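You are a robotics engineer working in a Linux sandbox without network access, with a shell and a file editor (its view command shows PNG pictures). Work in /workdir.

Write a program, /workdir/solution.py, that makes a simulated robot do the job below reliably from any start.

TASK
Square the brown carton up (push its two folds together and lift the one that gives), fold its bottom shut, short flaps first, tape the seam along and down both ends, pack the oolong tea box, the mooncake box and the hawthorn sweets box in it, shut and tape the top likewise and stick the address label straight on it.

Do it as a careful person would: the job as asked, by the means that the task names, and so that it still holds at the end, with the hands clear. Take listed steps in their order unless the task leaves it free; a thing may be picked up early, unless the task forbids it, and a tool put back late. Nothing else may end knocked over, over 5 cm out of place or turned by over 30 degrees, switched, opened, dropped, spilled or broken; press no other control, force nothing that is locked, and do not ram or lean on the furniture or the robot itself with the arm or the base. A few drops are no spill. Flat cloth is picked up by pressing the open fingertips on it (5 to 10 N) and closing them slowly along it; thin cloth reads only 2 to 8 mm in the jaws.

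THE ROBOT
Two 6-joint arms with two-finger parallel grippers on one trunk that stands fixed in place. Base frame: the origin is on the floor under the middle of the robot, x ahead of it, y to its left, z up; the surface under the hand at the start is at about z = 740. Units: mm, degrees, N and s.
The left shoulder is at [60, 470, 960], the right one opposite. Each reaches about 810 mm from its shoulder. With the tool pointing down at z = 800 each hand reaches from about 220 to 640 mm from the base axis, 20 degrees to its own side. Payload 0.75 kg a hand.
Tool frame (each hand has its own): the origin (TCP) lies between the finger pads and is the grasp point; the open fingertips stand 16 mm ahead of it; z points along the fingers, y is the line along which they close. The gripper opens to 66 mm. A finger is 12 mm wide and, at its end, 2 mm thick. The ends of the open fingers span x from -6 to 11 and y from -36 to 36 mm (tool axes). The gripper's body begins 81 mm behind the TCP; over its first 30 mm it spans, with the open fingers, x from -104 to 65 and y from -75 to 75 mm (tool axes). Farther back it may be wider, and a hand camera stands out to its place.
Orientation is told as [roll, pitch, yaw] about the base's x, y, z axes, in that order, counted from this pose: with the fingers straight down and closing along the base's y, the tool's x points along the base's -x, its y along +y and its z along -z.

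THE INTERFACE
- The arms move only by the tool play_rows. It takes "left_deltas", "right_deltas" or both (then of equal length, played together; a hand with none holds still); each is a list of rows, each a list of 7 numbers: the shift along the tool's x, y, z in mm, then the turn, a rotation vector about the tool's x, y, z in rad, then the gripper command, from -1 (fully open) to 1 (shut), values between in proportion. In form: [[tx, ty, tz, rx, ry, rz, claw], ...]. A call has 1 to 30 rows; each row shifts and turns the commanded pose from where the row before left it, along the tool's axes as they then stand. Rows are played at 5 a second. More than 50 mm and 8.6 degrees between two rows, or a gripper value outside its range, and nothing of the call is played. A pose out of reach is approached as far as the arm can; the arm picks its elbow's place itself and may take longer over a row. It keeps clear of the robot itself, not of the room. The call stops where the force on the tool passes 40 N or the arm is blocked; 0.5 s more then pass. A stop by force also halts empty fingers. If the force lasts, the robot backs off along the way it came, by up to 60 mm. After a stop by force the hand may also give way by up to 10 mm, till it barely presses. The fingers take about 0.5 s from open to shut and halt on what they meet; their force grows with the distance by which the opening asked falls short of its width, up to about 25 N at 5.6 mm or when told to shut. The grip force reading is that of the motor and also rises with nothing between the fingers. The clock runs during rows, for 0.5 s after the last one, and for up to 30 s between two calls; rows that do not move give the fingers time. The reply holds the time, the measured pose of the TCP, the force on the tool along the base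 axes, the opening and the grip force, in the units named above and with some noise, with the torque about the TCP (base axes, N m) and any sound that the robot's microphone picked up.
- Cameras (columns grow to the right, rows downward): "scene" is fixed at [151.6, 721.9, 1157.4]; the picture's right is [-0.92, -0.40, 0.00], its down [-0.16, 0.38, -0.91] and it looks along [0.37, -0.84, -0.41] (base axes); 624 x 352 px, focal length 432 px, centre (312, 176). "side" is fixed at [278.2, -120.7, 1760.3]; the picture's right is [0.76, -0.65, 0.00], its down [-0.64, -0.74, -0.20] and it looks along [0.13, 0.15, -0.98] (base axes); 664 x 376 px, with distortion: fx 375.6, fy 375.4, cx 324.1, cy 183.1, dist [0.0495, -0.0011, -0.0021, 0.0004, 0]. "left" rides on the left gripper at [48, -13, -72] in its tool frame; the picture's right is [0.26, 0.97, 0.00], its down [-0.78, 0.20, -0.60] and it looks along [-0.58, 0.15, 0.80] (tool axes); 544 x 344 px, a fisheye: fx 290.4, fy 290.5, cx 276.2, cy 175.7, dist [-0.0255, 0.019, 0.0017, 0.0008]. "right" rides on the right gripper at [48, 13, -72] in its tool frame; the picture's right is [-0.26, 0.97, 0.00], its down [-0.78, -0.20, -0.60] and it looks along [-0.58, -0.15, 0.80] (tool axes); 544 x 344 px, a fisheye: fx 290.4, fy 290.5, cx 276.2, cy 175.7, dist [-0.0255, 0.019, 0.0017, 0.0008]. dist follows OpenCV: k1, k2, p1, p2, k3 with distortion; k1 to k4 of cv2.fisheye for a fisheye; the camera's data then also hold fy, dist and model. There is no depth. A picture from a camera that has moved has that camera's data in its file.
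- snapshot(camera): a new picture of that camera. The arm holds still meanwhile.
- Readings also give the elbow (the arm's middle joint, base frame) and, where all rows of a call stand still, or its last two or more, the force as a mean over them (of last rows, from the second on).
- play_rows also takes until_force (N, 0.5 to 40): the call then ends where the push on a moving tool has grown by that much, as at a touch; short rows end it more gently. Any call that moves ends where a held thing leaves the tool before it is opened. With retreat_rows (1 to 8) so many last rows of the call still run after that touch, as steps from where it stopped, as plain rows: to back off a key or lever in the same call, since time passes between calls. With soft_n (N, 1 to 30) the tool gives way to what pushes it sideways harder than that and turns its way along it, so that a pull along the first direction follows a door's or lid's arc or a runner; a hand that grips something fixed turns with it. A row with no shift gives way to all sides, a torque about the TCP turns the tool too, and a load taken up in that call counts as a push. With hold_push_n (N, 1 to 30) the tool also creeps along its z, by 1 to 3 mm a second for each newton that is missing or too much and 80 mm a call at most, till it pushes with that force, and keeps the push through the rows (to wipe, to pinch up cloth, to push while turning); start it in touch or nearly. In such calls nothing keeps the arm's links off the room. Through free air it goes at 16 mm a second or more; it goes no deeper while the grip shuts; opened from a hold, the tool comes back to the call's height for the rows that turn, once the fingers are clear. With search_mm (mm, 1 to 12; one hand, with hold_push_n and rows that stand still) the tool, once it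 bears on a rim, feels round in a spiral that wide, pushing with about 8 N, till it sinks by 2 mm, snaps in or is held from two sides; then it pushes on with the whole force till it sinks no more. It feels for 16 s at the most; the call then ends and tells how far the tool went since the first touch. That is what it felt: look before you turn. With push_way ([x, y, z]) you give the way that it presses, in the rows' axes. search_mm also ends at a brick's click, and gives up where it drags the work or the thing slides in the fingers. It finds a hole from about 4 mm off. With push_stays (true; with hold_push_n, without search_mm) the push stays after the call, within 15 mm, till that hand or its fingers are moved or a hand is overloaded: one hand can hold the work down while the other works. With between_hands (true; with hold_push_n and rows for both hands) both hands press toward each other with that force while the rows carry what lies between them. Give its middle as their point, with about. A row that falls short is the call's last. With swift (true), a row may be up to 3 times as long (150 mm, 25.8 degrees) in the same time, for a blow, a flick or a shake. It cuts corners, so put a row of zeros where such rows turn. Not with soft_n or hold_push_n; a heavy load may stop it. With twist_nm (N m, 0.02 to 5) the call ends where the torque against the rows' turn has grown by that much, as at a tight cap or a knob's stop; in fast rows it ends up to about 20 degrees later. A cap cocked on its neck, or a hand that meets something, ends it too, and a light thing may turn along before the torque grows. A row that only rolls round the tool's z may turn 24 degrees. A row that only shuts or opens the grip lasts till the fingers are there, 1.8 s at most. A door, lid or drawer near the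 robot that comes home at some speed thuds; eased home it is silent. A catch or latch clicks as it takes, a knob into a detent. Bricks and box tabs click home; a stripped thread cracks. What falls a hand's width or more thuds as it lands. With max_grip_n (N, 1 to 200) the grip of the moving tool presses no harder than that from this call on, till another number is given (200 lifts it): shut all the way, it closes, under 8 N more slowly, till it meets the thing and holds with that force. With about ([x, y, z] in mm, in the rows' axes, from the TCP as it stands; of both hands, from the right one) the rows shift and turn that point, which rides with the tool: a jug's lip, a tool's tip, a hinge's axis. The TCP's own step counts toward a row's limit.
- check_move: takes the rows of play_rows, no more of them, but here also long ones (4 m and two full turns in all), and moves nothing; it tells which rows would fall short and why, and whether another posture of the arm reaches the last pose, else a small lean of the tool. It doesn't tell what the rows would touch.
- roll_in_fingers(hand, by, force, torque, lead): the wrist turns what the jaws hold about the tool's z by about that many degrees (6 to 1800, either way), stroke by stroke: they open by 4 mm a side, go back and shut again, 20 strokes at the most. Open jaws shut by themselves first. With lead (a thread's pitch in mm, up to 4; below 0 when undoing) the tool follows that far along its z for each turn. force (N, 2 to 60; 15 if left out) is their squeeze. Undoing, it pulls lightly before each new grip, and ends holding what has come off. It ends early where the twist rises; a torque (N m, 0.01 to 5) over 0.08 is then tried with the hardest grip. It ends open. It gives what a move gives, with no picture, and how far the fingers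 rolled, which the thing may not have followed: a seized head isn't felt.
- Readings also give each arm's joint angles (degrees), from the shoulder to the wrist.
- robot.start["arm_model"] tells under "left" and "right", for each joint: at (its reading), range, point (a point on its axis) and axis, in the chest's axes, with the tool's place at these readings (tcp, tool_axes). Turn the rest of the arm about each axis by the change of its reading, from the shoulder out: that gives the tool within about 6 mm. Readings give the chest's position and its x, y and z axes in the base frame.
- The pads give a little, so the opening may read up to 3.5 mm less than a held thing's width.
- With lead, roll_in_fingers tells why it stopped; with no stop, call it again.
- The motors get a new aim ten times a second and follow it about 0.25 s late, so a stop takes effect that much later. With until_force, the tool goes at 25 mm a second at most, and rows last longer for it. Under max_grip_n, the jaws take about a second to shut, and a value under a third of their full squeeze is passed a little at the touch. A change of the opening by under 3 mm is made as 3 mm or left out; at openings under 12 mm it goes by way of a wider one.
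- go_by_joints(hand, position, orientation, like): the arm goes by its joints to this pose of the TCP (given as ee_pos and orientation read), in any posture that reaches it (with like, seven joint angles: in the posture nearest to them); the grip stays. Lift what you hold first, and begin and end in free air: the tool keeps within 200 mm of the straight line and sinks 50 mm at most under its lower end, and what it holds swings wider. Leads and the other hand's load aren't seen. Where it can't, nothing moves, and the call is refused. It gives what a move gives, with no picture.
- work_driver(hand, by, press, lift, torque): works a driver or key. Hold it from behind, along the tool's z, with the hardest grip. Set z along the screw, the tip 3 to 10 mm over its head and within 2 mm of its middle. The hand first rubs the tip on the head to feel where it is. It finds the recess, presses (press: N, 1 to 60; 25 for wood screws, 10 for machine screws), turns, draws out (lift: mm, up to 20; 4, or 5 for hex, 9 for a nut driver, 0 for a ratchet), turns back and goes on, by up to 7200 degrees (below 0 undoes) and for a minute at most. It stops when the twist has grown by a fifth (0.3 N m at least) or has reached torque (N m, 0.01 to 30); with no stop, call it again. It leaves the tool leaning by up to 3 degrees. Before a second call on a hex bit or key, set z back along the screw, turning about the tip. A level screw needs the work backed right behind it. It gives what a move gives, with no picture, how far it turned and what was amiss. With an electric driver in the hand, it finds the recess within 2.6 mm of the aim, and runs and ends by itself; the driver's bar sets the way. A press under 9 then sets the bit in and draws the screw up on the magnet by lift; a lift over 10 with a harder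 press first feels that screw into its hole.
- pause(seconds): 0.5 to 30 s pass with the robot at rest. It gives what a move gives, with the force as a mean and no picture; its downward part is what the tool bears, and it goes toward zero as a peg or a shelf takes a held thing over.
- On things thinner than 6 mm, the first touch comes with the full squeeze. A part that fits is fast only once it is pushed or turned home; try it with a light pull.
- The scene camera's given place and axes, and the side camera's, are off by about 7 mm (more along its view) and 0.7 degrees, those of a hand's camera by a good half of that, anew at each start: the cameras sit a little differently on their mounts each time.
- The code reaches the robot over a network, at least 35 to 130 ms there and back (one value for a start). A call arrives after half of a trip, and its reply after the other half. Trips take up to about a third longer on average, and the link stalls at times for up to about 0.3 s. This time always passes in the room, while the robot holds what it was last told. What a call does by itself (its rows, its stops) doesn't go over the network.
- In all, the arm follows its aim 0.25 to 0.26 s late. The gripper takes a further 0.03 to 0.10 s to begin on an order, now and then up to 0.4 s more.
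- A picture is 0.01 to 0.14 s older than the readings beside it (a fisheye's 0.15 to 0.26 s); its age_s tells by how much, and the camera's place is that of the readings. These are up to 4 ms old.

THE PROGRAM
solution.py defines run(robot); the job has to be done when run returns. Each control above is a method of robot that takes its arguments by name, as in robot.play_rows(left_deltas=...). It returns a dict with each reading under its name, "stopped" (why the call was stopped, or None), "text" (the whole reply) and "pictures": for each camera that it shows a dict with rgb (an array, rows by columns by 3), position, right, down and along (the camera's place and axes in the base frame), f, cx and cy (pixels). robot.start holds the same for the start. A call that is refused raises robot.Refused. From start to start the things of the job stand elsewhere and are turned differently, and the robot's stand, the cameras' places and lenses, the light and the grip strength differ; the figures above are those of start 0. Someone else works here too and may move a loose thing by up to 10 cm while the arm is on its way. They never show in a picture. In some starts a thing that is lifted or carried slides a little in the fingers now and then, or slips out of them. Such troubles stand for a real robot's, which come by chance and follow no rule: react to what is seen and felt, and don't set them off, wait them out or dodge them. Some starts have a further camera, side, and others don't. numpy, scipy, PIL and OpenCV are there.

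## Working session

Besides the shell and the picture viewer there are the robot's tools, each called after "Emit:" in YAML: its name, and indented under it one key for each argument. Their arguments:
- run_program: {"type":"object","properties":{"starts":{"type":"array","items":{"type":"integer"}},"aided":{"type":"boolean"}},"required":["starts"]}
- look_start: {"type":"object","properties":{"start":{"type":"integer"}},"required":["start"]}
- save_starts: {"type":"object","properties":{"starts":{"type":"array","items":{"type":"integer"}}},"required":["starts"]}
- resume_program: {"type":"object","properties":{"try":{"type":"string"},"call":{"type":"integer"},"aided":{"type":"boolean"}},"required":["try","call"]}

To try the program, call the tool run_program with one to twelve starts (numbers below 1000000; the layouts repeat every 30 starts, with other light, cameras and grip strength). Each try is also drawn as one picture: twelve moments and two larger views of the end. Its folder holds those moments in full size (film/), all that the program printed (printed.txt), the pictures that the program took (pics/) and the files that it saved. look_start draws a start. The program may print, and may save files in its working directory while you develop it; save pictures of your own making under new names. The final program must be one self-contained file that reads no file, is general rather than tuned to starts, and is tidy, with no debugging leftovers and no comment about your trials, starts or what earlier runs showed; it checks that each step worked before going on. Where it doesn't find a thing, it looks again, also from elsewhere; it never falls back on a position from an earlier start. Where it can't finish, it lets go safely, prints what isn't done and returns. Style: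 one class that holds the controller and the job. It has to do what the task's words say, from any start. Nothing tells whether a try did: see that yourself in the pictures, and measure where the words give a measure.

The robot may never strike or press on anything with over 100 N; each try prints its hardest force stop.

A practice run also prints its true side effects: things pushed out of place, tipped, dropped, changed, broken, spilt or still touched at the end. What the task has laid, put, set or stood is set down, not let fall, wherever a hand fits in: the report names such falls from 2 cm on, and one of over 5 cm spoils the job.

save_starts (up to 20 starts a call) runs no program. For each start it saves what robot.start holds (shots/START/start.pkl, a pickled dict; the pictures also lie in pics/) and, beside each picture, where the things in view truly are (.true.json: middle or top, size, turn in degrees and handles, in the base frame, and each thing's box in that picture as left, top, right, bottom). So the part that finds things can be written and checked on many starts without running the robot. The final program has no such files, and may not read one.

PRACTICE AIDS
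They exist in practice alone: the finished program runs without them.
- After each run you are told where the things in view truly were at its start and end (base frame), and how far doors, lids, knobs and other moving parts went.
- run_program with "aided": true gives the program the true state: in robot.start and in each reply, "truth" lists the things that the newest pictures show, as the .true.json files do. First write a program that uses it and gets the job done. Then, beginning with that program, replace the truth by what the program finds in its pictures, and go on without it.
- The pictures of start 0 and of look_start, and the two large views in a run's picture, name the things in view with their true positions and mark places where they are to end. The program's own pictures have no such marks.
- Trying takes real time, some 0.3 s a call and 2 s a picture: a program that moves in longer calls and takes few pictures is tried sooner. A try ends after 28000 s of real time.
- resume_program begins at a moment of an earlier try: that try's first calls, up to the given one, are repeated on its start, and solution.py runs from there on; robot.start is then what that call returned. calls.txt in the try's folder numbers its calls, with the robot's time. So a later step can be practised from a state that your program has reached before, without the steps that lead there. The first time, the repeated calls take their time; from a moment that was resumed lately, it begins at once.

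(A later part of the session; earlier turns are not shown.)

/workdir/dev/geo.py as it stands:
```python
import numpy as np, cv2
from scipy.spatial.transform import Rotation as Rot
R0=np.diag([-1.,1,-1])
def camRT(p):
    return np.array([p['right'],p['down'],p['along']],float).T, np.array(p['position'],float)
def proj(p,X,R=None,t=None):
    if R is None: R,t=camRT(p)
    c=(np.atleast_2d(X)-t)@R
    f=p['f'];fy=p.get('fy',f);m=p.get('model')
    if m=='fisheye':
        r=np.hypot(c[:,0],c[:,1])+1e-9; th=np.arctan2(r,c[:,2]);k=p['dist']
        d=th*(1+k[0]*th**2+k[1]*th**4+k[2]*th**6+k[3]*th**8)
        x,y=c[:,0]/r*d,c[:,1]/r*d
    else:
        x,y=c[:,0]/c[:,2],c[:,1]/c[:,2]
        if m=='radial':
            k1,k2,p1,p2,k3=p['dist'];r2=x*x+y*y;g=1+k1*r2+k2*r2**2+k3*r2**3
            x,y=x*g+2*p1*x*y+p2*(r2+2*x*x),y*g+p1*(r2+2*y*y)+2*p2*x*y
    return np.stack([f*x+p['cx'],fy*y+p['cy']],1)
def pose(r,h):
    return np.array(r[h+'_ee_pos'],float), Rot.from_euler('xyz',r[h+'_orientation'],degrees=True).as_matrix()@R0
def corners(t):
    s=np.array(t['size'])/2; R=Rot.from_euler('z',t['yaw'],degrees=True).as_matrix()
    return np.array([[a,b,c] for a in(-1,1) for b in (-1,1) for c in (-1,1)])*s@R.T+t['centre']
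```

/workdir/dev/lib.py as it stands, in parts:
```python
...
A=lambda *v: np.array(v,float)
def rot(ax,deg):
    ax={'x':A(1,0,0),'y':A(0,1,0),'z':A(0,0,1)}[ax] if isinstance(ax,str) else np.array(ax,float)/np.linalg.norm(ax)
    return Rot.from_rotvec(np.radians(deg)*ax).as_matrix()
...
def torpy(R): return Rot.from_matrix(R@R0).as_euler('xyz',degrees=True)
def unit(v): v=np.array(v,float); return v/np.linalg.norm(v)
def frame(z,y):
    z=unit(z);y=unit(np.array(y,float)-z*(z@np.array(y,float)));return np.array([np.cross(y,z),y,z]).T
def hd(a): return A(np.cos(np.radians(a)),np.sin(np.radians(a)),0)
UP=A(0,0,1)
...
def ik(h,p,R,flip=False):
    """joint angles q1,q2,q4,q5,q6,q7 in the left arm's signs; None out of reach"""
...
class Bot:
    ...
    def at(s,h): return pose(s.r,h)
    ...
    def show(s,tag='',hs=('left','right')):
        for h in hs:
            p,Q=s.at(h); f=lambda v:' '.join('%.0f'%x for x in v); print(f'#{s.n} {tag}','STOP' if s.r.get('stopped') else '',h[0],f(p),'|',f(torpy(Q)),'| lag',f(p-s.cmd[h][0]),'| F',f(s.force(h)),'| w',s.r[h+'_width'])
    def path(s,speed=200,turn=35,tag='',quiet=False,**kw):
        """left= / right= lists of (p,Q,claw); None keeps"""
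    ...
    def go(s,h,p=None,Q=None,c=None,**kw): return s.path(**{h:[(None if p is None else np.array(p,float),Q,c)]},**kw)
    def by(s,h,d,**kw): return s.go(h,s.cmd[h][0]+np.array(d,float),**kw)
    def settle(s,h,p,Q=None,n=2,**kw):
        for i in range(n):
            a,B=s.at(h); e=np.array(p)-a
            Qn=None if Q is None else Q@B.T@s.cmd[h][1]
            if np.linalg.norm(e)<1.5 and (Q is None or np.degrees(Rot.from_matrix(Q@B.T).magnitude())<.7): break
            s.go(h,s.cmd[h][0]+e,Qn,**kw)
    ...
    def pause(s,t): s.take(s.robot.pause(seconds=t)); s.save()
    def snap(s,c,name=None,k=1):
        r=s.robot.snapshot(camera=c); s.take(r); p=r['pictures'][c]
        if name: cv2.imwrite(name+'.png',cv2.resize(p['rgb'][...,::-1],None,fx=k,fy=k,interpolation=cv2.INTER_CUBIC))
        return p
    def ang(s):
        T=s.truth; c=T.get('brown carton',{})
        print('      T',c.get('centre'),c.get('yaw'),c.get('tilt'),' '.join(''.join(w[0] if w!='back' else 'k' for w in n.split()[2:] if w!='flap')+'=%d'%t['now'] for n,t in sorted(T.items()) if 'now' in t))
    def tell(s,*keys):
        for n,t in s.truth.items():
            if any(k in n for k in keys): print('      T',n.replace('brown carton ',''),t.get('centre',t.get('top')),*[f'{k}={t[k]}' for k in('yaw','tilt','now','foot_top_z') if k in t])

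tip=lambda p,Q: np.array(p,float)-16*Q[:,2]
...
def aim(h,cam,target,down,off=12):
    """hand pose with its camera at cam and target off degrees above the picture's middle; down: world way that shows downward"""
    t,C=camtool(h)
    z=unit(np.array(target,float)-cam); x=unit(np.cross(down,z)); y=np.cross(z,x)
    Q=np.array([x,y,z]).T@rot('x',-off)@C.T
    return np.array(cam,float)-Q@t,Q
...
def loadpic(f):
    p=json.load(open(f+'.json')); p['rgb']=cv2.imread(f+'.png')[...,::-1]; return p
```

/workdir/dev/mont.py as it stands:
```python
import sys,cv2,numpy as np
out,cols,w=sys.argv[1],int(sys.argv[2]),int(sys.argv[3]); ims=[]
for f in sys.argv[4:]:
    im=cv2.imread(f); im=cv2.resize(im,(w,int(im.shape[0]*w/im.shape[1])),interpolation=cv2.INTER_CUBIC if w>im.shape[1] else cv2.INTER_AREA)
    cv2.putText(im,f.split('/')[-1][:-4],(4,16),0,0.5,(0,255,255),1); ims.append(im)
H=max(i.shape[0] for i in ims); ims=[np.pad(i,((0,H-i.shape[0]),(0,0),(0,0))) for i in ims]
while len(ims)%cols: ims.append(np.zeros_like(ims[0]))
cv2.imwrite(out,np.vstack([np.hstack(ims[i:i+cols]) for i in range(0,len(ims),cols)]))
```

Emit:
run_program:
  starts: [7]

```text
start 7: the program ran to its end; ended at 22 s after 17 calls; force stops 0; side effects: none; picture: runs/010_start7/film.png
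truly, at the start (base frame, mm): brown carton middle [420.0, 109.0, 742.0], turned -88.0 degrees; oolong tea box middle [336.0, -268.0, 760.0], turned 60.0 degrees; brown carton inside top [375.0, 107.0, 813.0], turned -88.0 degrees; mooncake box middle [459.0, -354.0, 758.0], turned 76.0 degrees; hawthorn sweets box middle [320.0, -436.0, 756.0], turned -87.0 degrees; address label middle [651.0, -282.0, 815.0], turned -79.0 degrees; brown carton left bottom flap middle [336.0, 135.0, 748.0], turned to 0.0 degrees (shut 90.0, open 0.0); brown carton front bottom flap middle [334.0, 105.0, 742.0], turned to 0.0 degrees (shut 90.0, open 0.0); brown carton left wall middle [419.0, 139.0, 748.0], turned to 2.0 degrees (shut 90.0, open 0.0); brown carton back bottom flap middle [339.0, -35.0, 751.0], turned to 0.0 degrees (shut 90.0, open 0.0); brown carton back wall middle [426.0, -31.0, 751.0], turned to 178.0 degrees (shut 90.0, open 0.0); brown carton right bottom flap middle [345.0, -65.0, 744.0], turned to -0.0 degrees (shut 90.0, open 0.0); brown carton left top flap middle [501.0, 142.0, 748.0], turned to 0.0 degrees (shut 90.0, open 0.0); brown carton front top flap middle [506.0, 112.0, 742.0], turned to 0.0 degrees (shut 90.0, open 0.0); brown carton right wall middle [427.0, -62.0, 744.0], turned to 2.0 degrees (shut 90.0, open 0.0); brown carton back top flap middle [512.0, -28.0, 751.0], turned to 0.0 degrees (shut 90.0, open 0.0)
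truly, at the end (base frame, mm): brown carton middle [420.0, 109.0, 742.0], turned -88.0 degrees; oolong tea box middle [336.0, -268.0, 760.0], turned 60.0 degrees; brown carton inside top [375.0, 107.0, 813.0], turned -88.0 degrees; mooncake box middle [459.0, -354.0, 758.0], turned 76.0 degrees; hawthorn sweets box middle [320.0, -436.0, 756.0], turned -87.0 degrees; address label middle [651.0, -282.0, 815.0], turned -79.0 degrees; brown carton left wall middle [419.0, 139.0, 748.0], turned to 2.0 degrees (shut 90.0, open 0.0); brown carton left bottom flap middle [336.0, 135.0, 748.0], turned to 0.0 degrees (shut 90.0, open 0.0); brown carton front bottom flap middle [334.0, 105.0, 742.0], turned to 0.0 degrees (shut 90.0, open 0.0); brown carton left top flap middle [501.0, 142.0, 748.0], turned to 0.0 degrees (shut 90.0, open 0.0); brown carton back wall middle [426.0, -31.0, 751.0], turned to 178.0 degrees (shut 90.0, open 0.0); brown carton right wall middle [427.0, -62.0, 744.0], turned to 2.0 degrees (shut 90.0, open 0.0); brown carton front top flap middle [506.0, 112.0, 742.0], turned to 0.0 degrees (shut 90.0, open 0.0); brown carton back bottom flap middle [339.0, -35.0, 751.0], turned to 0.0 degrees (shut 90.0, open 0.0); brown carton right bottom flap middle [345.0, -65.0, 744.0], turned to -0.0 degrees (shut 90.0, open 0.0); brown carton right top flap middle [509.0, -58.0, 744.0], turned to -0.0 degrees (shut 90.0, open 0.0)
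truly, parts that move: brown carton left bottom flap turns from 90 (shut) to 0 (open) degrees: 0 at the start, 0 to 0 on the way, 0 at the end; brown carton front bottom flap turns from 90 (shut) to 0 (open) degrees: 0 at the start, 0 to 0 on the way, 0 at the end; brown carton left wall turns from 90 (shut) to 0 (open) degrees: 2 at the start, 2 to 2 on the way, 2 at the end; brown carton back bottom flap turns from 90 (shut) to 0 (open) degrees: 0 at the start, 0 to 0 on the way, 0 at the end; brown carton back wall turns from 90 (shut) to 0 (open) degrees: 178 at the start, 178 to 178 on the way, 178 at the end; brown carton right bottom flap turns from 90 (shut) to 0 (open) degrees: -0 at the start, -0 to -0 on the way, -0 at the end; brown carton left top flap turns from 90 (shut) to 0 (open) degrees: 0 at the start, 0 to 0 on the way, 0 at the end; brown carton front top flap turns from 90 (shut) to 0 (open) degrees: 0 at the start, 0 to 0 on the way, 0 at the end
#1   l 402 298 1015 | 1 1 0 | lag 2 -2 -5 | F 5 -3 0 | w 65.9
[592.4 343.4 833.9] [-6.7 23.6 -4.4] None
      !! ['left hand out of reach, approached as far as the arm can: row 7 (row 7: joint 2 at its end (1 is at the shoulder); short by 23.0 mm and 2.0 degrees)']
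#2   l 576 341 853 | -7 22 -4 | lag -17 -2 19 | F -5 1 -0 | w 65.9
[451.  359.3 963.9] [-6.7 23.6 -4.4] [ 11.2  26.3  74.6   9.6 101.7   8.3 516. ]
#4   l 432 356 965 | -7 22 -4 | lag -19 -3 1 | F 5 -0 1 | w 65.9
[376.3 326.1 863.9] [-6.7 23.6 -4.4] [ 17.7  22.3 102.   12.1  77.6   9.8 425.9]
#6   l 359 325 869 | -6 22 -4 | lag -17 -1 5 | F 4 -1 -1 | w 65.9
[584.5 341.7 809.8] [ 0.5 -2.  -3. ] [ 14.1  45.8  67.   -1.   65.4  11.5 535.9]
#8   l 564 334 828 | 0 -3 -3 | lag -21 -7 18 | F -5 1 0 | w 65.9
#10   l 402 100 953 | 1 -2 0 | lag -19 -1 3 | F -4 3 -3 | w 65.9
[ 419.9 -114.4 1041.9] [148.3  63.   55.2] [-25.4  29.8 109.1  56.5 -91.7 158.5 398.5]
#11   r 418 -202 1020 | -0 -45 90 | lag -2 -2 0 | F -4 -1 -0 | w 65.9
#13   l 397 95 1024 | 2 1 -90 | lag -23 -5 4 | F -4 4 -2 | w 65.9
#15   l 397 94 1029 | 1 -2 -0 | lag -23 -6 9 | F -1 2 -1 | w 0.0
```

```bash
cd /workdir; R=runs/010_start7; python3 dev/mont.py v/m.png 2 816 $R/g?.png $R/h?.png
```

```text
(no output)
```

View /workdir/v/m.png

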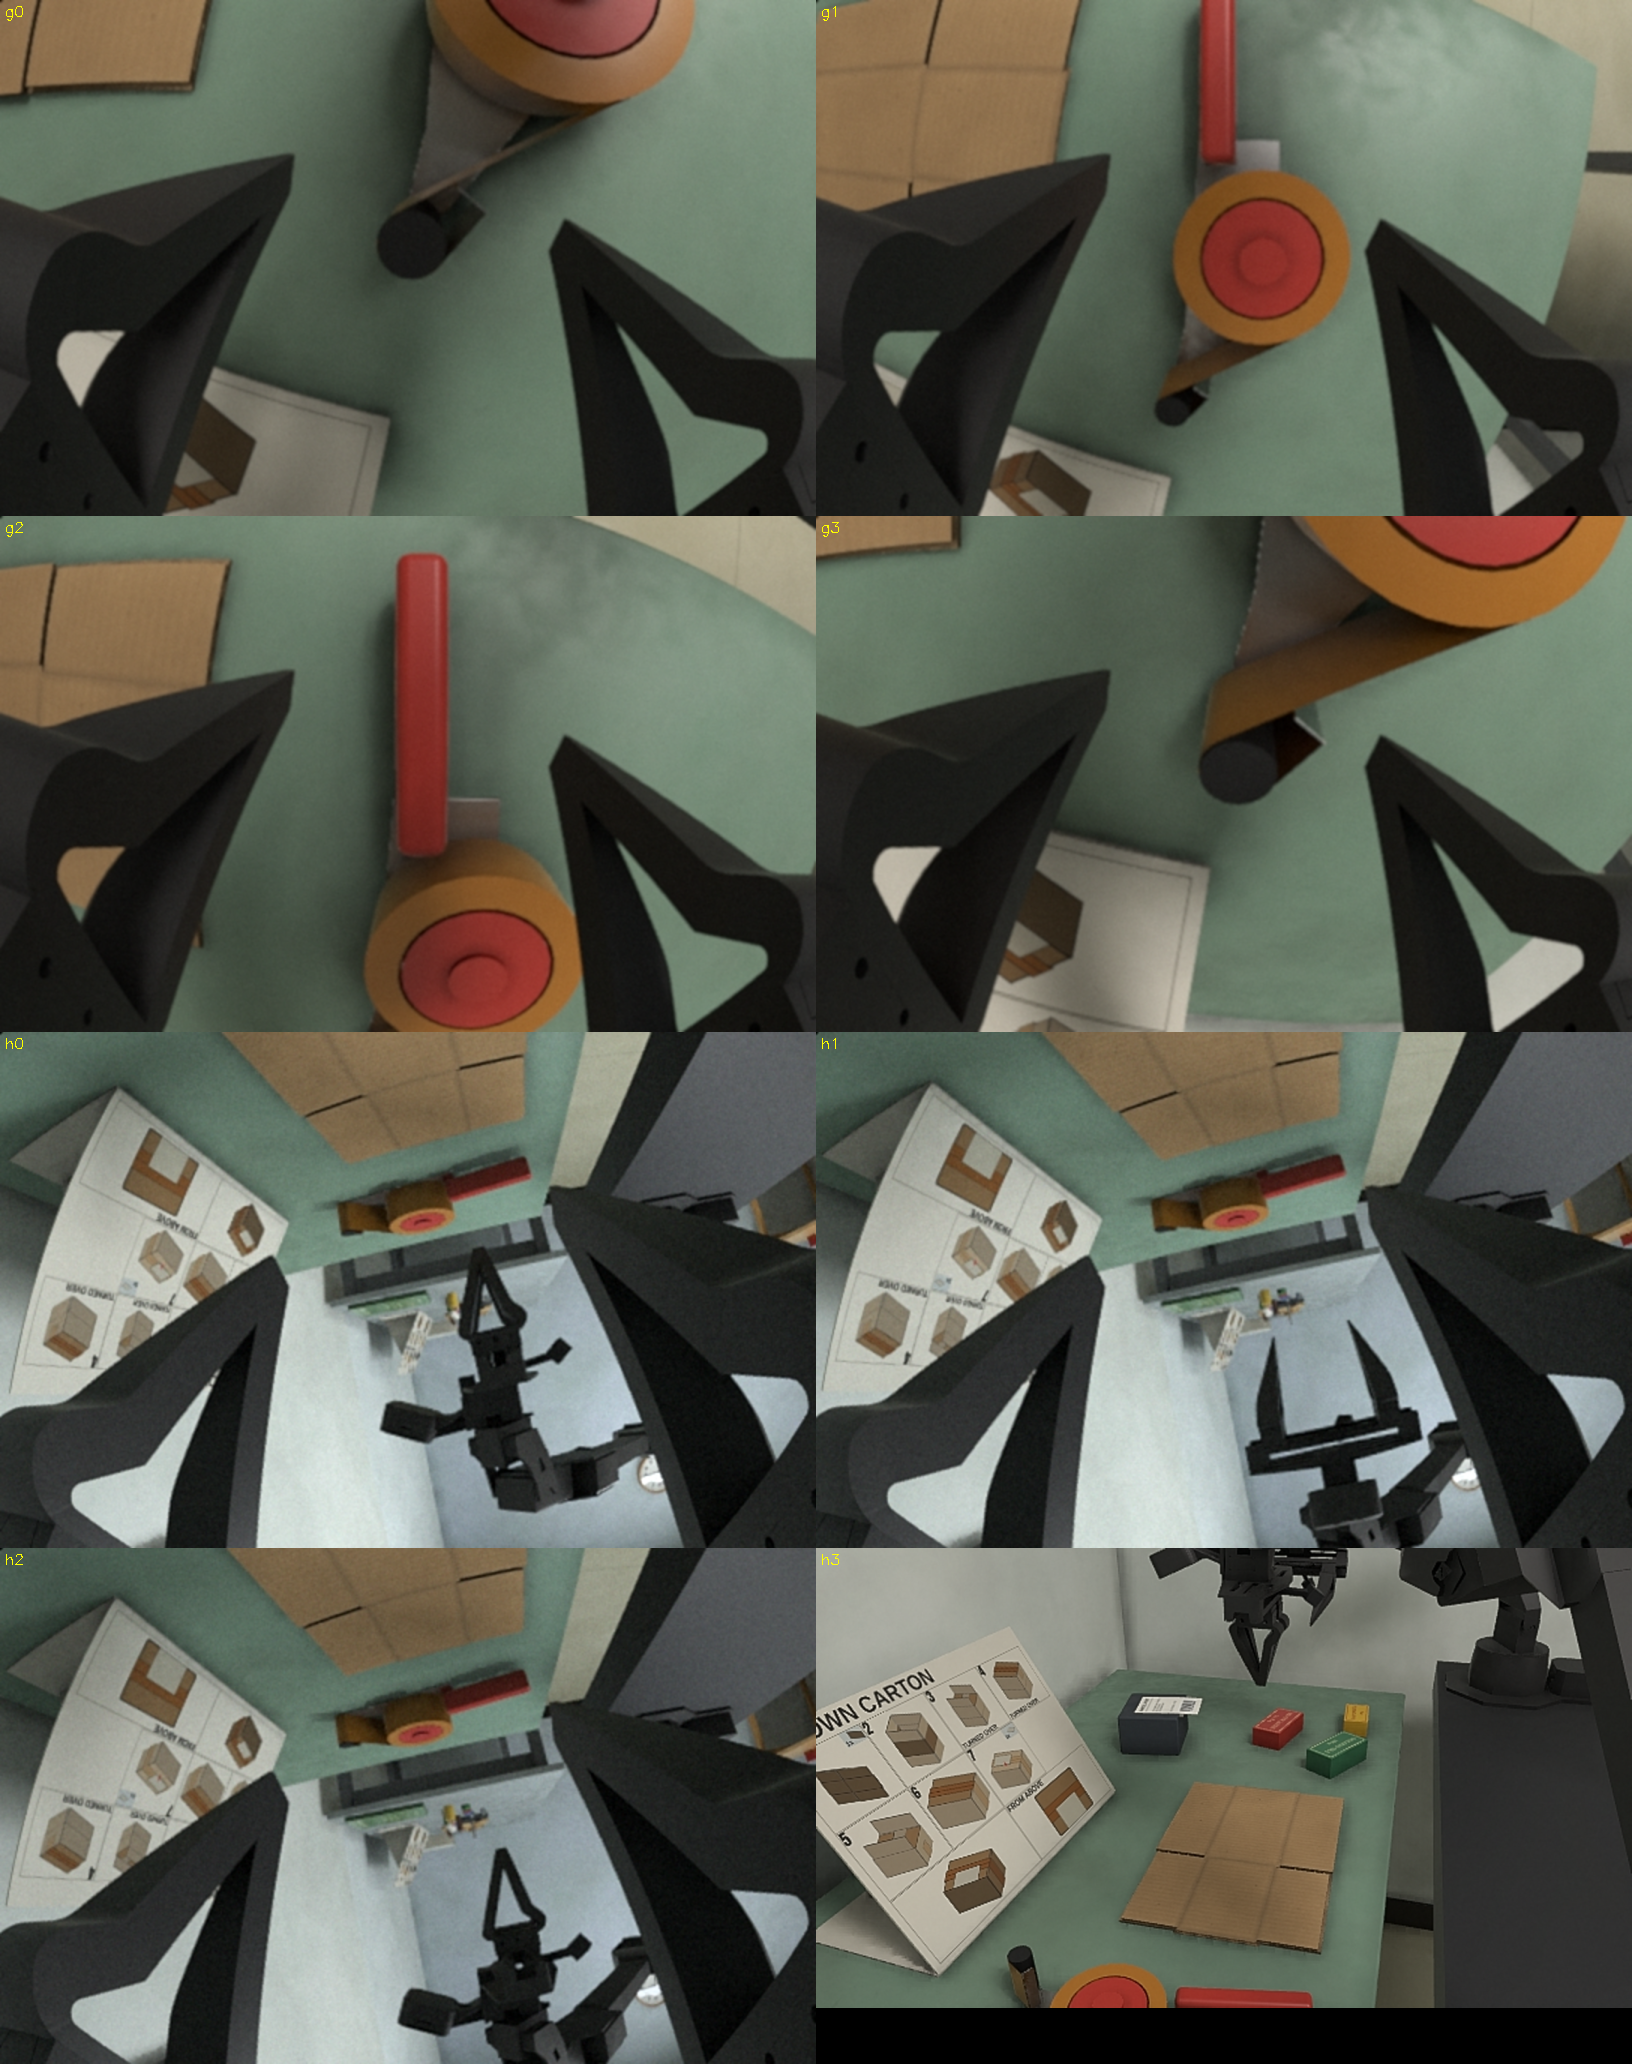

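```bash
cd /workdir/dev; ls ../runs/010_start7/pics | grep png | tr '\n' ' '; cat > t.py <<'E'
from lib import *
import glob
def plane(p,o,ex,ey,x0,x1,y0,y1,k,step=20,gain=1):
    X,Y=np.meshgrid(np.arange(x0,x1,1/k),np.arange(y1,y0,-1/k))
    u=proj(p,o+X.reshape(-1,1)*ex+Y.reshape(-1,1)*ey).reshape(*X.shape,2).astype(np.float32)
    im=cv2.remap(p['rgb'],u[...,0],u[...,1],cv2.INTER_CUBIC)[...,::-1]
    im=(255*(im/255.)**(1/gain)).astype(np.uint8).copy()
    ov=im.copy()
    for x in range(int(np.ceil(x0/step))*step,x1,step): cv2.line(ov,(int((x-x0)*k),0),(int((x-x0)*k),9999),(255,255,0),1); cv2.putText(im,str(x),(int((x-x0)*k),12),0,.35,(0,255,255),1);cv2.putText(ov,str(x),(int((x-x0)*k),12),0,.35,(0,255,255),1)
    for y in range(int(np.ceil(y0/step))*step,y1,step): cv2.line(ov,(0,int((y1-y)*k)),(9999,int((y1-y)*k)),(255,255,0),1); cv2.putText(im,str(y),(0,int((y1-y)*k)),0,.35,(0,255,255),1);cv2.putText(ov,str(y),(0,int((y1-y)*k)),0,.35,(0,255,255),1)
    return cv2.addWeighted(im,.75,ov,.25,0)
if __name__=='__main__':
    L=[loadpic(f[:-4]) for f in sorted(glob.glob('../runs/010_start7/pics/0*_left.png'))][1:]
    Rr=[loadpic(f[:-4]) for f in sorted(glob.glob('../runs/010_start7/pics/0*_right.png'))][1:]
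    a=plane(L[1],A(436,356,795),hd(12),hd(102),-170,180,-80,80,2.4)
    b=plane(L[2],A(436,356,786),hd(12),hd(102),-170,180,-80,80,2.4)
    c=plane(L[0],A(436,356,795),hd(12),hd(102),80,180,-80,0,4.8,10,2)
    d=plane(L[3],A(436,356,795),hd(12),hd(102),80,180,-80,0,4.8,10,2)
    e=plane(Rr[0],A(402,100,953),A(-1,0,0),UP,-160,140,-40,260,1.6,20,2)
    f=plane(Rr[1],A(397,95,1024),A(-1,0,0),UP,-160,140,-40,260,1.6,20,2)
    pad=lambda i:np.pad(i,((0,0),(0,960-i.shape[1]),(0,0)))
    cv2.imwrite('../v/m.png',np.vstack([pad(a),pad(b),np.hstack([c,d]),np.hstack([e,f])]))
E
python3 t.py; cp t.py viz.py
```

```text
000_left.png 000_right.png 000_scene.png 000_side.png 003_left.png 006_left.png 008_left.png 010_left.png 014_right.png 017_right.png 019_right.png 020_scene.png 
```

View /workdir/v/m.png

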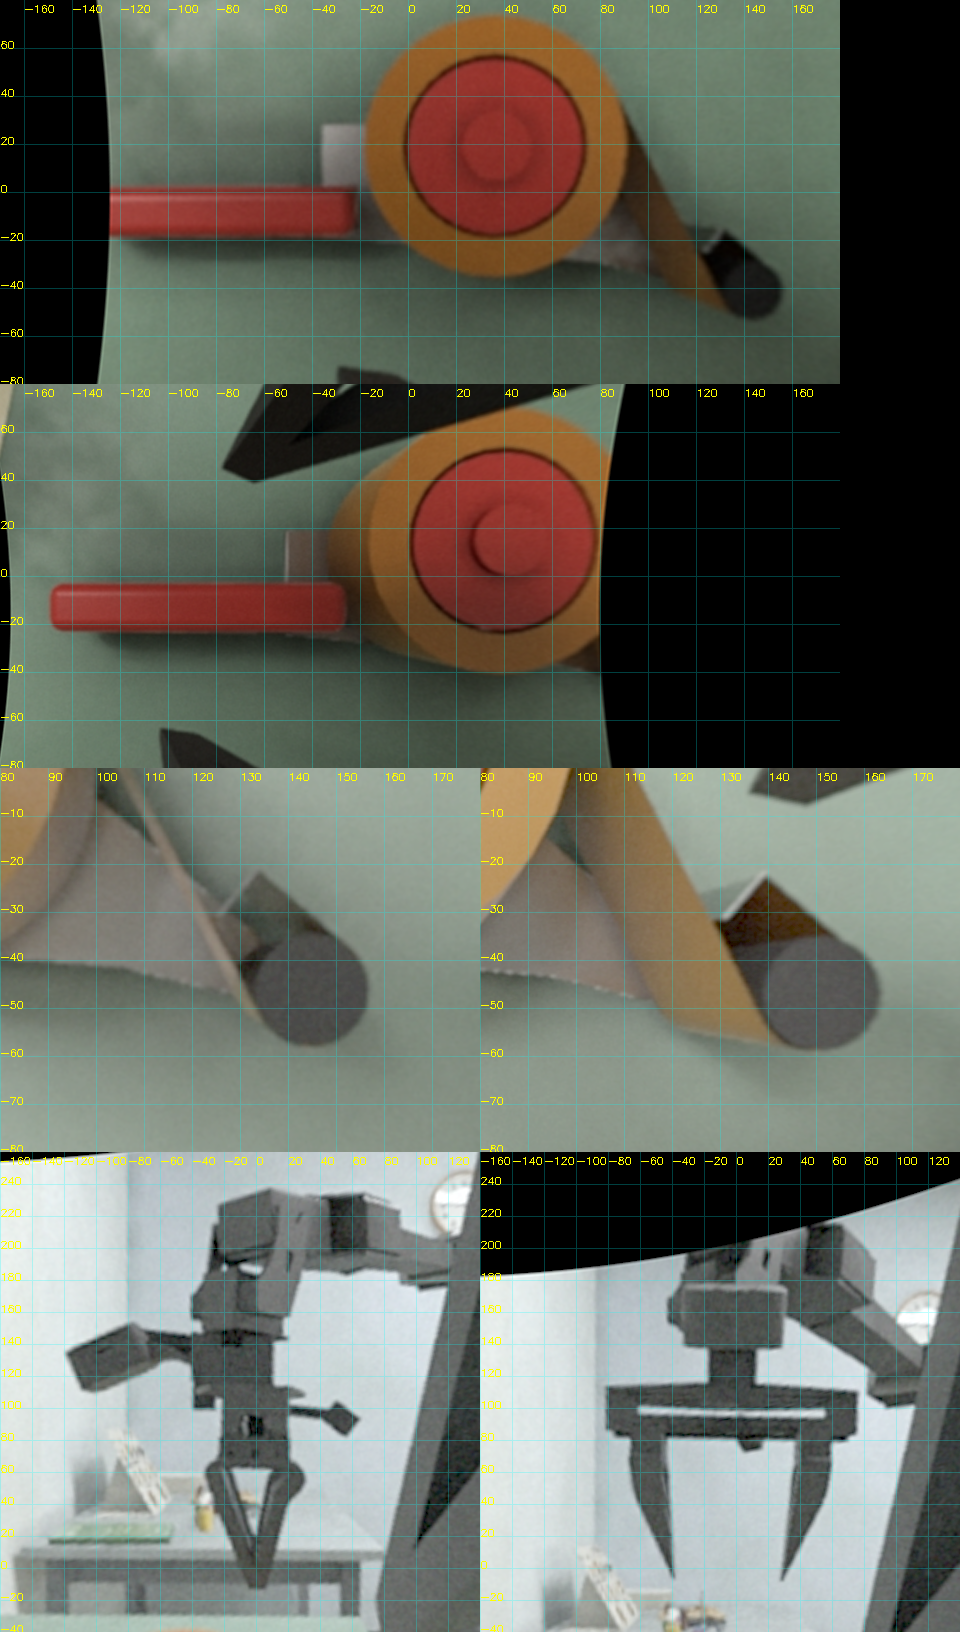

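```bash
cd /workdir
cat >> dev/lib.py <<'E'
ROLLER=A(141.5,-50.5,0)
def gunR(d,beta):
    d=unit(d); c,s=np.cos(np.radians(beta)),np.sin(np.radians(beta))
    X=-UP*c-d*s; Y=-d*c+UP*s
    return np.array([X,Y,np.cross(X,Y)]).T
E
cat > solution.py <<'E'
import sys; sys.path.insert(0,'/workdir/dev')
from lib import *
def run(robot):
    b=Bot(robot)
    g=A(436,356,769); G=rot('z',12); al=40
    Qg=frame(A(np.cos(np.radians(al)),0,-np.sin(np.radians(al))),A(0,1,0)); pg=A(-52,-19,-3)
    b.mem['grip']=(pg,Qg)
    p=g+G@pg; Q=G@Qg; print(ik('left',p,Q))
    b.go('left',p+A(0,0,90),Q,-.6); b.go('left',p+A(0,0,30),speed=100); b.settle('left',p,Q,speed=60); b.snap('left','a0')
    b.go('left',c=1);b.go('left',c=1); b.pause(1); b.show('',['left']);b.snap('left','a1');b.tell('gun')
    b.by('left',[0,0,100],speed=80); b.snap('left','a2'); b.snap('scene','a3'); b.tell('gun')
    b.pause(3); b.show('',['left']); b.snap('left','a4'); b.tell('gun')
    G=gunR(A(0,1,0),30); p=A(420,0,830)+G@(pg-ROLLER); Q=G@Qg; print(p,torpy(Q),ik('left',p,Q))
    b.go('left',p+A(0,100,0),Q); b.snap('left','a5'); b.snap('scene','a6'); b.snap('right','a7'); b.tell('gun')
E
```

```text
(no output)
```

Emit:
run_program:
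  starts: [7]
  aided: true

```text
start 7: the program ran to its end; ended at 21 s after 18 calls; force stops 1, the hardest at 40 N; side effects: pc gun is still touched; picture: runs/011_start7/film.png
truly, at the start (base frame, mm): brown carton middle [420.0, 109.0, 742.0], turned -88.0 degrees; oolong tea box middle [336.0, -268.0, 760.0], turned 60.0 degrees; brown carton inside top [375.0, 107.0, 813.0], turned -88.0 degrees; mooncake box middle [459.0, -354.0, 758.0], turned 76.0 degrees; hawthorn sweets box middle [320.0, -436.0, 756.0], turned -87.0 degrees; address label middle [651.0, -282.0, 815.0], turned -79.0 degrees; brown carton left bottom flap middle [336.0, 135.0, 748.0], turned to 0.0 degrees (shut 90.0, open 0.0); brown carton front bottom flap middle [334.0, 105.0, 742.0], turned to 0.0 degrees (shut 90.0, open 0.0); brown carton left wall middle [419.0, 139.0, 748.0], turned to 2.0 degrees (shut 90.0, open 0.0); brown carton back bottom flap middle [339.0, -35.0, 751.0], turned to 0.0 degrees (shut 90.0, open 0.0); brown carton back wall middle [426.0, -31.0, 751.0], turned to 178.0 degrees (shut 90.0, open 0.0); brown carton right bottom flap middle [345.0, -65.0, 744.0], turned to -0.0 degrees (shut 90.0, open 0.0); brown carton left top flap middle [501.0, 142.0, 748.0], turned to 0.0 degrees (shut 90.0, open 0.0); brown carton front top flap middle [506.0, 112.0, 742.0], turned to 0.0 degrees (shut 90.0, open 0.0); brown carton right wall middle [427.0, -62.0, 744.0], turned to 2.0 degrees (shut 90.0, open 0.0); brown carton back top flap middle [512.0, -28.0, 751.0], turned to 0.0 degrees (shut 90.0, open 0.0)
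truly, at the end (base frame, mm): brown carton middle [420.0, 109.0, 742.0], turned -88.0 degrees; oolong tea box middle [336.0, -268.0, 760.0], turned 60.0 degrees; brown carton inside top [375.0, 107.0, 813.0], turned -88.0 degrees; mooncake box middle [459.0, -354.0, 758.0], turned 76.0 degrees; hawthorn sweets box middle [320.0, -436.0, 756.0], turned -87.0 degrees; address label middle [651.0, -282.0, 815.0], turned -79.0 degrees; red tape gun middle [426.0, 131.0, 957.0], turned -98.0 degrees; brown carton left wall middle [419.0, 139.0, 748.0], turned to 2.0 degrees (shut 90.0, open 0.0); brown carton left top flap middle [501.0, 142.0, 748.0], turned to 0.0 degrees (shut 90.0, open 0.0); brown carton left bottom flap middle [336.0, 135.0, 748.0], turned to 0.0 degrees (shut 90.0, open 0.0); brown carton front top flap middle [506.0, 112.0, 742.0], turned to 0.0 degrees (shut 90.0, open 0.0); brown carton front bottom flap middle [334.0, 105.0, 742.0], turned to 0.0 degrees (shut 90.0, open 0.0); brown carton back wall middle [426.0, -31.0, 751.0], turned to 178.0 degrees (shut 90.0, open 0.0); brown carton back top flap middle [512.0, -28.0, 751.0], turned to 0.0 degrees (shut 90.0, open 0.0); brown carton back bottom flap middle [339.0, -35.0, 751.0], turned to 0.0 degrees (shut 90.0, open 0.0); brown carton right wall middle [427.0, -62.0, 744.0], turned to 2.0 degrees (shut 90.0, open 0.0)
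truly, parts that move: brown carton left bottom flap turns from 90 (shut) to 0 (open) degrees: 0 at the start, 0 to 0 on the way, 0 at the end; brown carton front bottom flap turns from 90 (shut) to 0 (open) degrees: 0 at the start, 0 to 0 on the way, 0 at the end; brown carton left wall turns from 90 (shut) to 0 (open) degrees: 2 at the start, 2 to 2 on the way, 2 at the end; brown carton back bottom flap turns from 90 (shut) to 0 (open) degrees: 0 at the start, 0 to 0 on the way, 0 at the end; brown carton back wall turns from 90 (shut) to 0 (open) degrees: 178 at the start, 178 to 178 on the way, 178 at the end; brown carton right bottom flap turns from 90 (shut) to 0 (open) degrees: -0 at the start, -0 to -0 on the way, -0 at the end; brown carton left top flap turns from 90 (shut) to 0 (open) degrees: 0 at the start, 0 to 0 on the way, 0 at the end; brown carton front top flap turns from 90 (shut) to 0 (open) degrees: 0 at the start, 0 to 0 on the way, 0 at the end
[  44.4   29.8  140.7 -116.1   45.3  168.9  259.1]
#1   l 392 319 861 | -2 -50 14 | lag 3 -8 5 | F 1 -2 1 | w 53.1
#2   l 391 322 802 | -2 -50 13 | lag 2 -5 6 | F 0 -0 1 | w 53.1
#3   l 391 326 774 | -2 -51 14 | lag 4 -6 14 | F -8 2 26 | w 53.1
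      !! ['stopped in row 1 (left hand): the force on the tool passed its limit at 40 N (the readings are from after the stop); the commanded pose is now the measured one']
#4  STOP l 392 324 774 | -0 -51 12 | lag 0 0 0 | F -2 0 8 | w 53.1
#6   l 392 324 774 | -1 -51 12 | lag 0 0 0 | F -1 1 4 | w 21.8
#7   l 392 324 774 | -1 -51 12 | lag 0 0 0 | F -2 0 2 | w 21.8
#8   l 392 324 774 | -1 -51 12 | lag 0 0 0 | F -1 -0 3 | w 21.8
      T red tape gun [440.0, 357.0, 773.0] yaw=13.0 tilt=6 foot_top_z=[728.0, 818.0]
#10   l 388 327 862 | 2 -50 11 | lag -4 3 -12 | F 2 -1 -7 | w 21.8
      T red tape gun [434.0, 360.0, 859.0] yaw=13.0 tilt=4 foot_top_z=[817.0, 901.0]
#13   l 388 326 863 | 1 -50 12 | lag -4 2 -11 | F 1 -2 -7 | w 21.8
      T red tape gun [434.0, 359.0, 860.0] yaw=13.0 tilt=4 foot_top_z=[818.0, 901.0]
[ 423.    69.5 1013.3] [  37.    33.8 -157.2] [ 54.1  11.   97.9 -36.2  30.1 -89.8 441. ]
#15   l 418 174 1003 | 35 34 -159 | lag -5 4 -10 | F -2 2 -6 | w 22.1
      T red tape gun [426.0, 131.0, 957.0] yaw=-98.0 tilt=86 foot_top_z=[791.0, 1123.0]
```

```bash
cd /workdir; R=runs/011_start7; python3 dev/mont.py v/m.png 3 544 $R/a[0235-7].png
```

```text
(no output)
```

View /workdir/v/m.png

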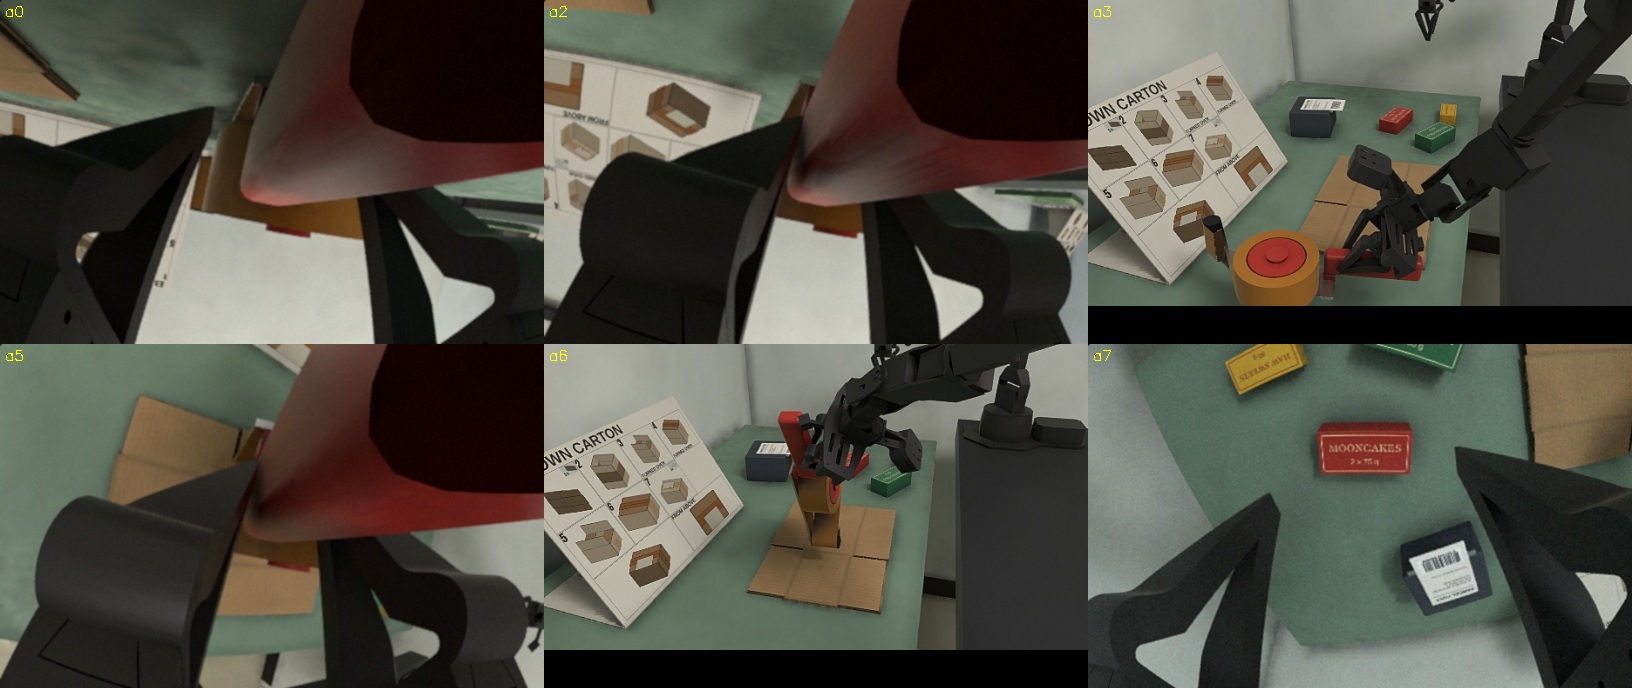

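```bash
cd /workdir; cat >> dev/lib.py <<'E'
from scipy.optimize import least_squares
def truegun(b,G0):
    t=b.truth['red tape gun']; c=A(*t['centre'])
    def res(v):
        G=Rot.from_rotvec(v).as_matrix()@G0
        dy=(np.degrees(np.arctan2(G[1,0],G[0,0]))-t['yaw']+180)%360-180
        return np.r_[G@A(-93.5,-17.5,0)+c-t['handles'][0],dy*np.hypot(G[0,0],G[1,0])*1.5,1.5*(np.degrees(np.arccos(G[2,2]))-t['tilt']),2*np.abs(G[2])@A(153.5,62.5,29)-np.diff(t['foot_top_z'])]
    G=Rot.from_rotvec(least_squares(res,np.zeros(3)).x).as_matrix()@G0
    return c,G
def gunrep(b,d=A(0,1,0)):
    pg,Qg=b.mem['grip']; p,Q=b.at('left'); G0=Q@Qg.T; c,G=truegun(b,G0)
    print('      roller true',c+G@ROLLER,'read',p+G0@(ROLLER-pg),'beta %.0f'%np.degrees(np.arctan2(-G[:,0]@d,-G[2,0])),'err(gun axes)',np.degrees(Rot.from_matrix(G0.T@G).as_rotvec()))
E
cat > solution.py <<'E'
import sys; sys.path.insert(0,'/workdir/dev')
from lib import *
def run(robot):
    b=Bot(robot); pg,Qg=b.mem['grip']
    def W(r,beta): G=gunR(A(0,1,0),beta); return (np.array(r,float)+G@(pg-ROLLER),G@Qg)
    gunrep(b)
    QR=frame(A(0,.7,-1),A(-1,0,0))
    b.path(right=[(tip([428,-115,800],QR),QR,1),(tip([428,-115,747],QR),)],quiet=True)
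    b.path(left=[W([420,-20,800],30),W([420,-20,775],30)],quiet=True);gunrep(b)
    b.path(left=[W([420,-20,765],30)],speed=30);gunrep(b)
    for y in (20,60,100):
        b.path(left=[W([420,y,765],30)],speed=50);gunrep(b)
    b.snap('scene','b0',2); b.snap('side','b1',2)
    b.path(left=[W([420,130,810],30)],speed=50);gunrep(b)
    b.snap('scene','b2',2); b.snap('right','b3',2)
    for be in (0,-20,-40):
        b.path(left=[W([420,130,810],be)],speed=50);gunrep(b); b.snap('scene','c%d'%be,2)
    b.ang()
E
```

```text
(no output)
```

Emit:
resume_program:
  try: "011_start7"
  call: 15
  aided: true

```text
start 7: the program ran to its end; ended at 40 s after 17 calls; force stops 1, the hardest at 40 N; side effects: parcel back is still touched; pc gun is still touched; picture: runs/012_start7/film.png
truly, at the start (base frame, mm): brown carton middle [420.0, 109.0, 742.0], turned -88.0 degrees; oolong tea box middle [336.0, -268.0, 760.0], turned 60.0 degrees; brown carton inside top [375.0, 107.0, 813.0], turned -88.0 degrees; mooncake box middle [459.0, -354.0, 758.0], turned 76.0 degrees; hawthorn sweets box middle [320.0, -436.0, 756.0], turned -87.0 degrees; address label middle [651.0, -282.0, 815.0], turned -79.0 degrees; brown carton left bottom flap middle [336.0, 135.0, 748.0], turned to 0.0 degrees (shut 90.0, open 0.0); brown carton front bottom flap middle [334.0, 105.0, 742.0], turned to 0.0 degrees (shut 90.0, open 0.0); brown carton left wall middle [419.0, 139.0, 748.0], turned to 2.0 degrees (shut 90.0, open 0.0); brown carton back bottom flap middle [339.0, -35.0, 751.0], turned to 0.0 degrees (shut 90.0, open 0.0); brown carton back wall middle [426.0, -31.0, 751.0], turned to 178.0 degrees (shut 90.0, open 0.0); brown carton right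 bottom flap middle [345.0, -65.0, 744.0], turned to -0.0 degrees (shut 90.0, open 0.0); brown carton left top flap middle [501.0, 142.0, 748.0], turned to 0.0 degrees (shut 90.0, open 0.0); brown carton front top flap middle [506.0, 112.0, 742.0], turned to 0.0 degrees (shut 90.0, open 0.0); brown carton right wall middle [427.0, -62.0, 744.0], turned to 2.0 degrees (shut 90.0, open 0.0); brown carton back top flap middle [512.0, -28.0, 751.0], turned to 0.0 degrees (shut 90.0, open 0.0)
truly, at the end (base frame, mm): brown carton middle [420.0, 112.0, 745.0], turned -87.0 degrees; oolong tea box middle [336.0, -268.0, 760.0], turned 60.0 degrees; brown carton inside top [375.0, 107.0, 817.0], turned -87.0 degrees; mooncake box middle [459.0, -354.0, 758.0], turned 76.0 degrees; hawthorn sweets box middle [320.0, -436.0, 756.0], turned -87.0 degrees; address label middle [651.0, -282.0, 815.0], turned -79.0 degrees; brown carton right wall middle [430.0, -58.0, 742.0], turned to 2.0 degrees (shut 90.0, open 0.0); red tape gun middle [428.0, 25.0, 882.0], turned 99.0 degrees; brown carton back wall middle [428.0, -28.0, 749.0], turned to 178.0 degrees (shut 90.0, open 0.0); brown carton right bottom flap middle [347.0, -62.0, 742.0], turned to 0.0 degrees (shut 90.0, open 0.0); brown carton right top flap middle [512.0, -53.0, 742.0], turned to 0.0 degrees (shut 90.0, open 0.0); brown carton back bottom flap middle [342.0, -33.0, 749.0], turned to 0.0 degrees (shut 90.0, open 0.0); brown carton back top flap middle [514.0, -23.0, 749.0], turned to 0.0 degrees (shut 90.0, open 0.0); brown carton left wall middle [418.0, 142.0, 753.0], turned to 2.0 degrees (shut 90.0, open 0.0); brown carton front bottom flap middle [334.0, 107.0, 745.0], turned to -0.0 degrees (shut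 90.0, open 0.0); brown carton front top flap middle [506.0, 117.0, 745.0], turned to -0.0 degrees (shut 90.0, open 0.0)
truly, parts that move: brown carton left bottom flap turns from 90 (shut) to 0 (open) degrees: 0 at the start, 0 to 0 on the way, 0 at the end; brown carton front bottom flap turns from 90 (shut) to 0 (open) degrees: 0 at the start, 0 to 0 on the way, -0 at the end; brown carton left wall turns from 90 (shut) to 0 (open) degrees: 2 at the start, 2 to 2 on the way, 2 at the end; brown carton back bottom flap turns from 90 (shut) to 0 (open) degrees: 0 at the start, 0 to 0 on the way, 0 at the end; brown carton back wall turns from 90 (shut) to 0 (open) degrees: 178 at the start, 178 to 178 on the way, 178 at the end; brown carton right bottom flap turns from 90 (shut) to 0 (open) degrees: -0 at the start, -0 to -0 on the way, 0 at the end; brown carton left top flap turns from 90 (shut) to 0 (open) degrees: 0 at the start, 0 to 0 on the way, 0 at the end; brown carton front top flap turns from 90 (shut) to 0 (open) degrees: 0 at the start, 0 to 0 on the way, -0 at the end
      roller true [415.4 110.4 809.7] read [411.8 108.5 818.5] beta 28 err(gun axes) [-1.4 -2.9 -0.8]
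      roller true [424.4 -13.8 763.9] read [419.4 -16.3 774.2] beta 29 err(gun axes) [-1.9 -2.5 -1. ]
#18   l 423 49 956 | 38 34 -156 | lag 0 -0 8 | F 0 -1 4 | w 21.8
      roller true [428.8 -20.5 763.2] read [422.7 -22.2 773.8] beta 30 err(gun axes) [-0.6 -2.6 -0.8]
#19   l 421 85 949 | 38 33 -156 | lag -2 -4 1 | F 3 -5 5 | w 22.1
      roller true [422.8  -1.  764.4] read [417.1  11.7 767.5] beta 35 err(gun axes) [-0.8 -2.8  3.8]
#20   l 422 126 949 | 38 33 -156 | lag -1 -3 1 | F 2 -5 6 | w 22.1
      roller true [424.5  39.4 765.5] read [418.1  51.5 768.1] beta 35 err(gun axes) [-0.5 -2.6  3.8]
#21   l 424 167 951 | 38 33 -156 | lag 1 -3 2 | F 3 -4 3 | w 22.1
      roller true [426.6  78.  766.9] read [420.8  92.9 769. ] beta 36 err(gun axes) [-0.3 -2.7  4.5]
#24   l 421 201 975 | 34 33 -159 | lag -2 2 -18 | F 3 -3 -6 | w 21.8
      roller true [417.9 133.1 781.3] read [413.3 138.3 789.6] beta 29 err(gun axes) [-0.1 -2.9  1.2]
#27   l 420 103 997 | -1 39 180 | lag -3 4 -6 | F -4 5 -6 | w 21.8
      roller true [413.2 138.4 792.9] read [414.2 136.4 804.2] beta 0 err(gun axes) [-0.4 -3.8  0.6]
#29   l 421 36 973 | -26 36 164 | lag -2 2 -8 | F -3 8 -6 | w 21.8
      roller true [411.4 138.1 790.4] read [414.4 133.  802.3] beta -20 err(gun axes) [ 0.3 -4.3  0.7]
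      !! ['left hand out of reach, approached as far as the arm can: row 5 (row 5: the arm is stretched; short by 10.0 mm and 3.0 degrees)']
#31   l 424 6 947 | -38 32 156 | lag 1 24 9 | F -3 4 -4 | w 21.8
      roller true [418.2 141.1 787.1] read [419.2 134.  799.1] beta -31 err(gun axes) [ 1.2 -4.   0.7]
      T [420.0, 112.0, 745.0] -87.0 2 kb=0 kt=0 kw=178 fb=0 ft=0 lb=0 lt=0 lw=2 rb=0 rt=0 rw=2
```

```bash
cd /workdir; R=runs/012_start7; python3 - <<'E'
import cv2
for n in ['b0','b2','c0','c-20','c-40']:
    im=cv2.imread(f'/workdir/runs/012_start7/{n}.png'); cv2.imwrite(f'/workdir/v/{n}.png',im[200:620,460:1000])
E
python3 dev/mont.py v/m.png 3 540 v/b0.png v/b2.png v/c0.png v/c-20.png v/c-40.png $R/b3.png
```

```text
(no output)
```

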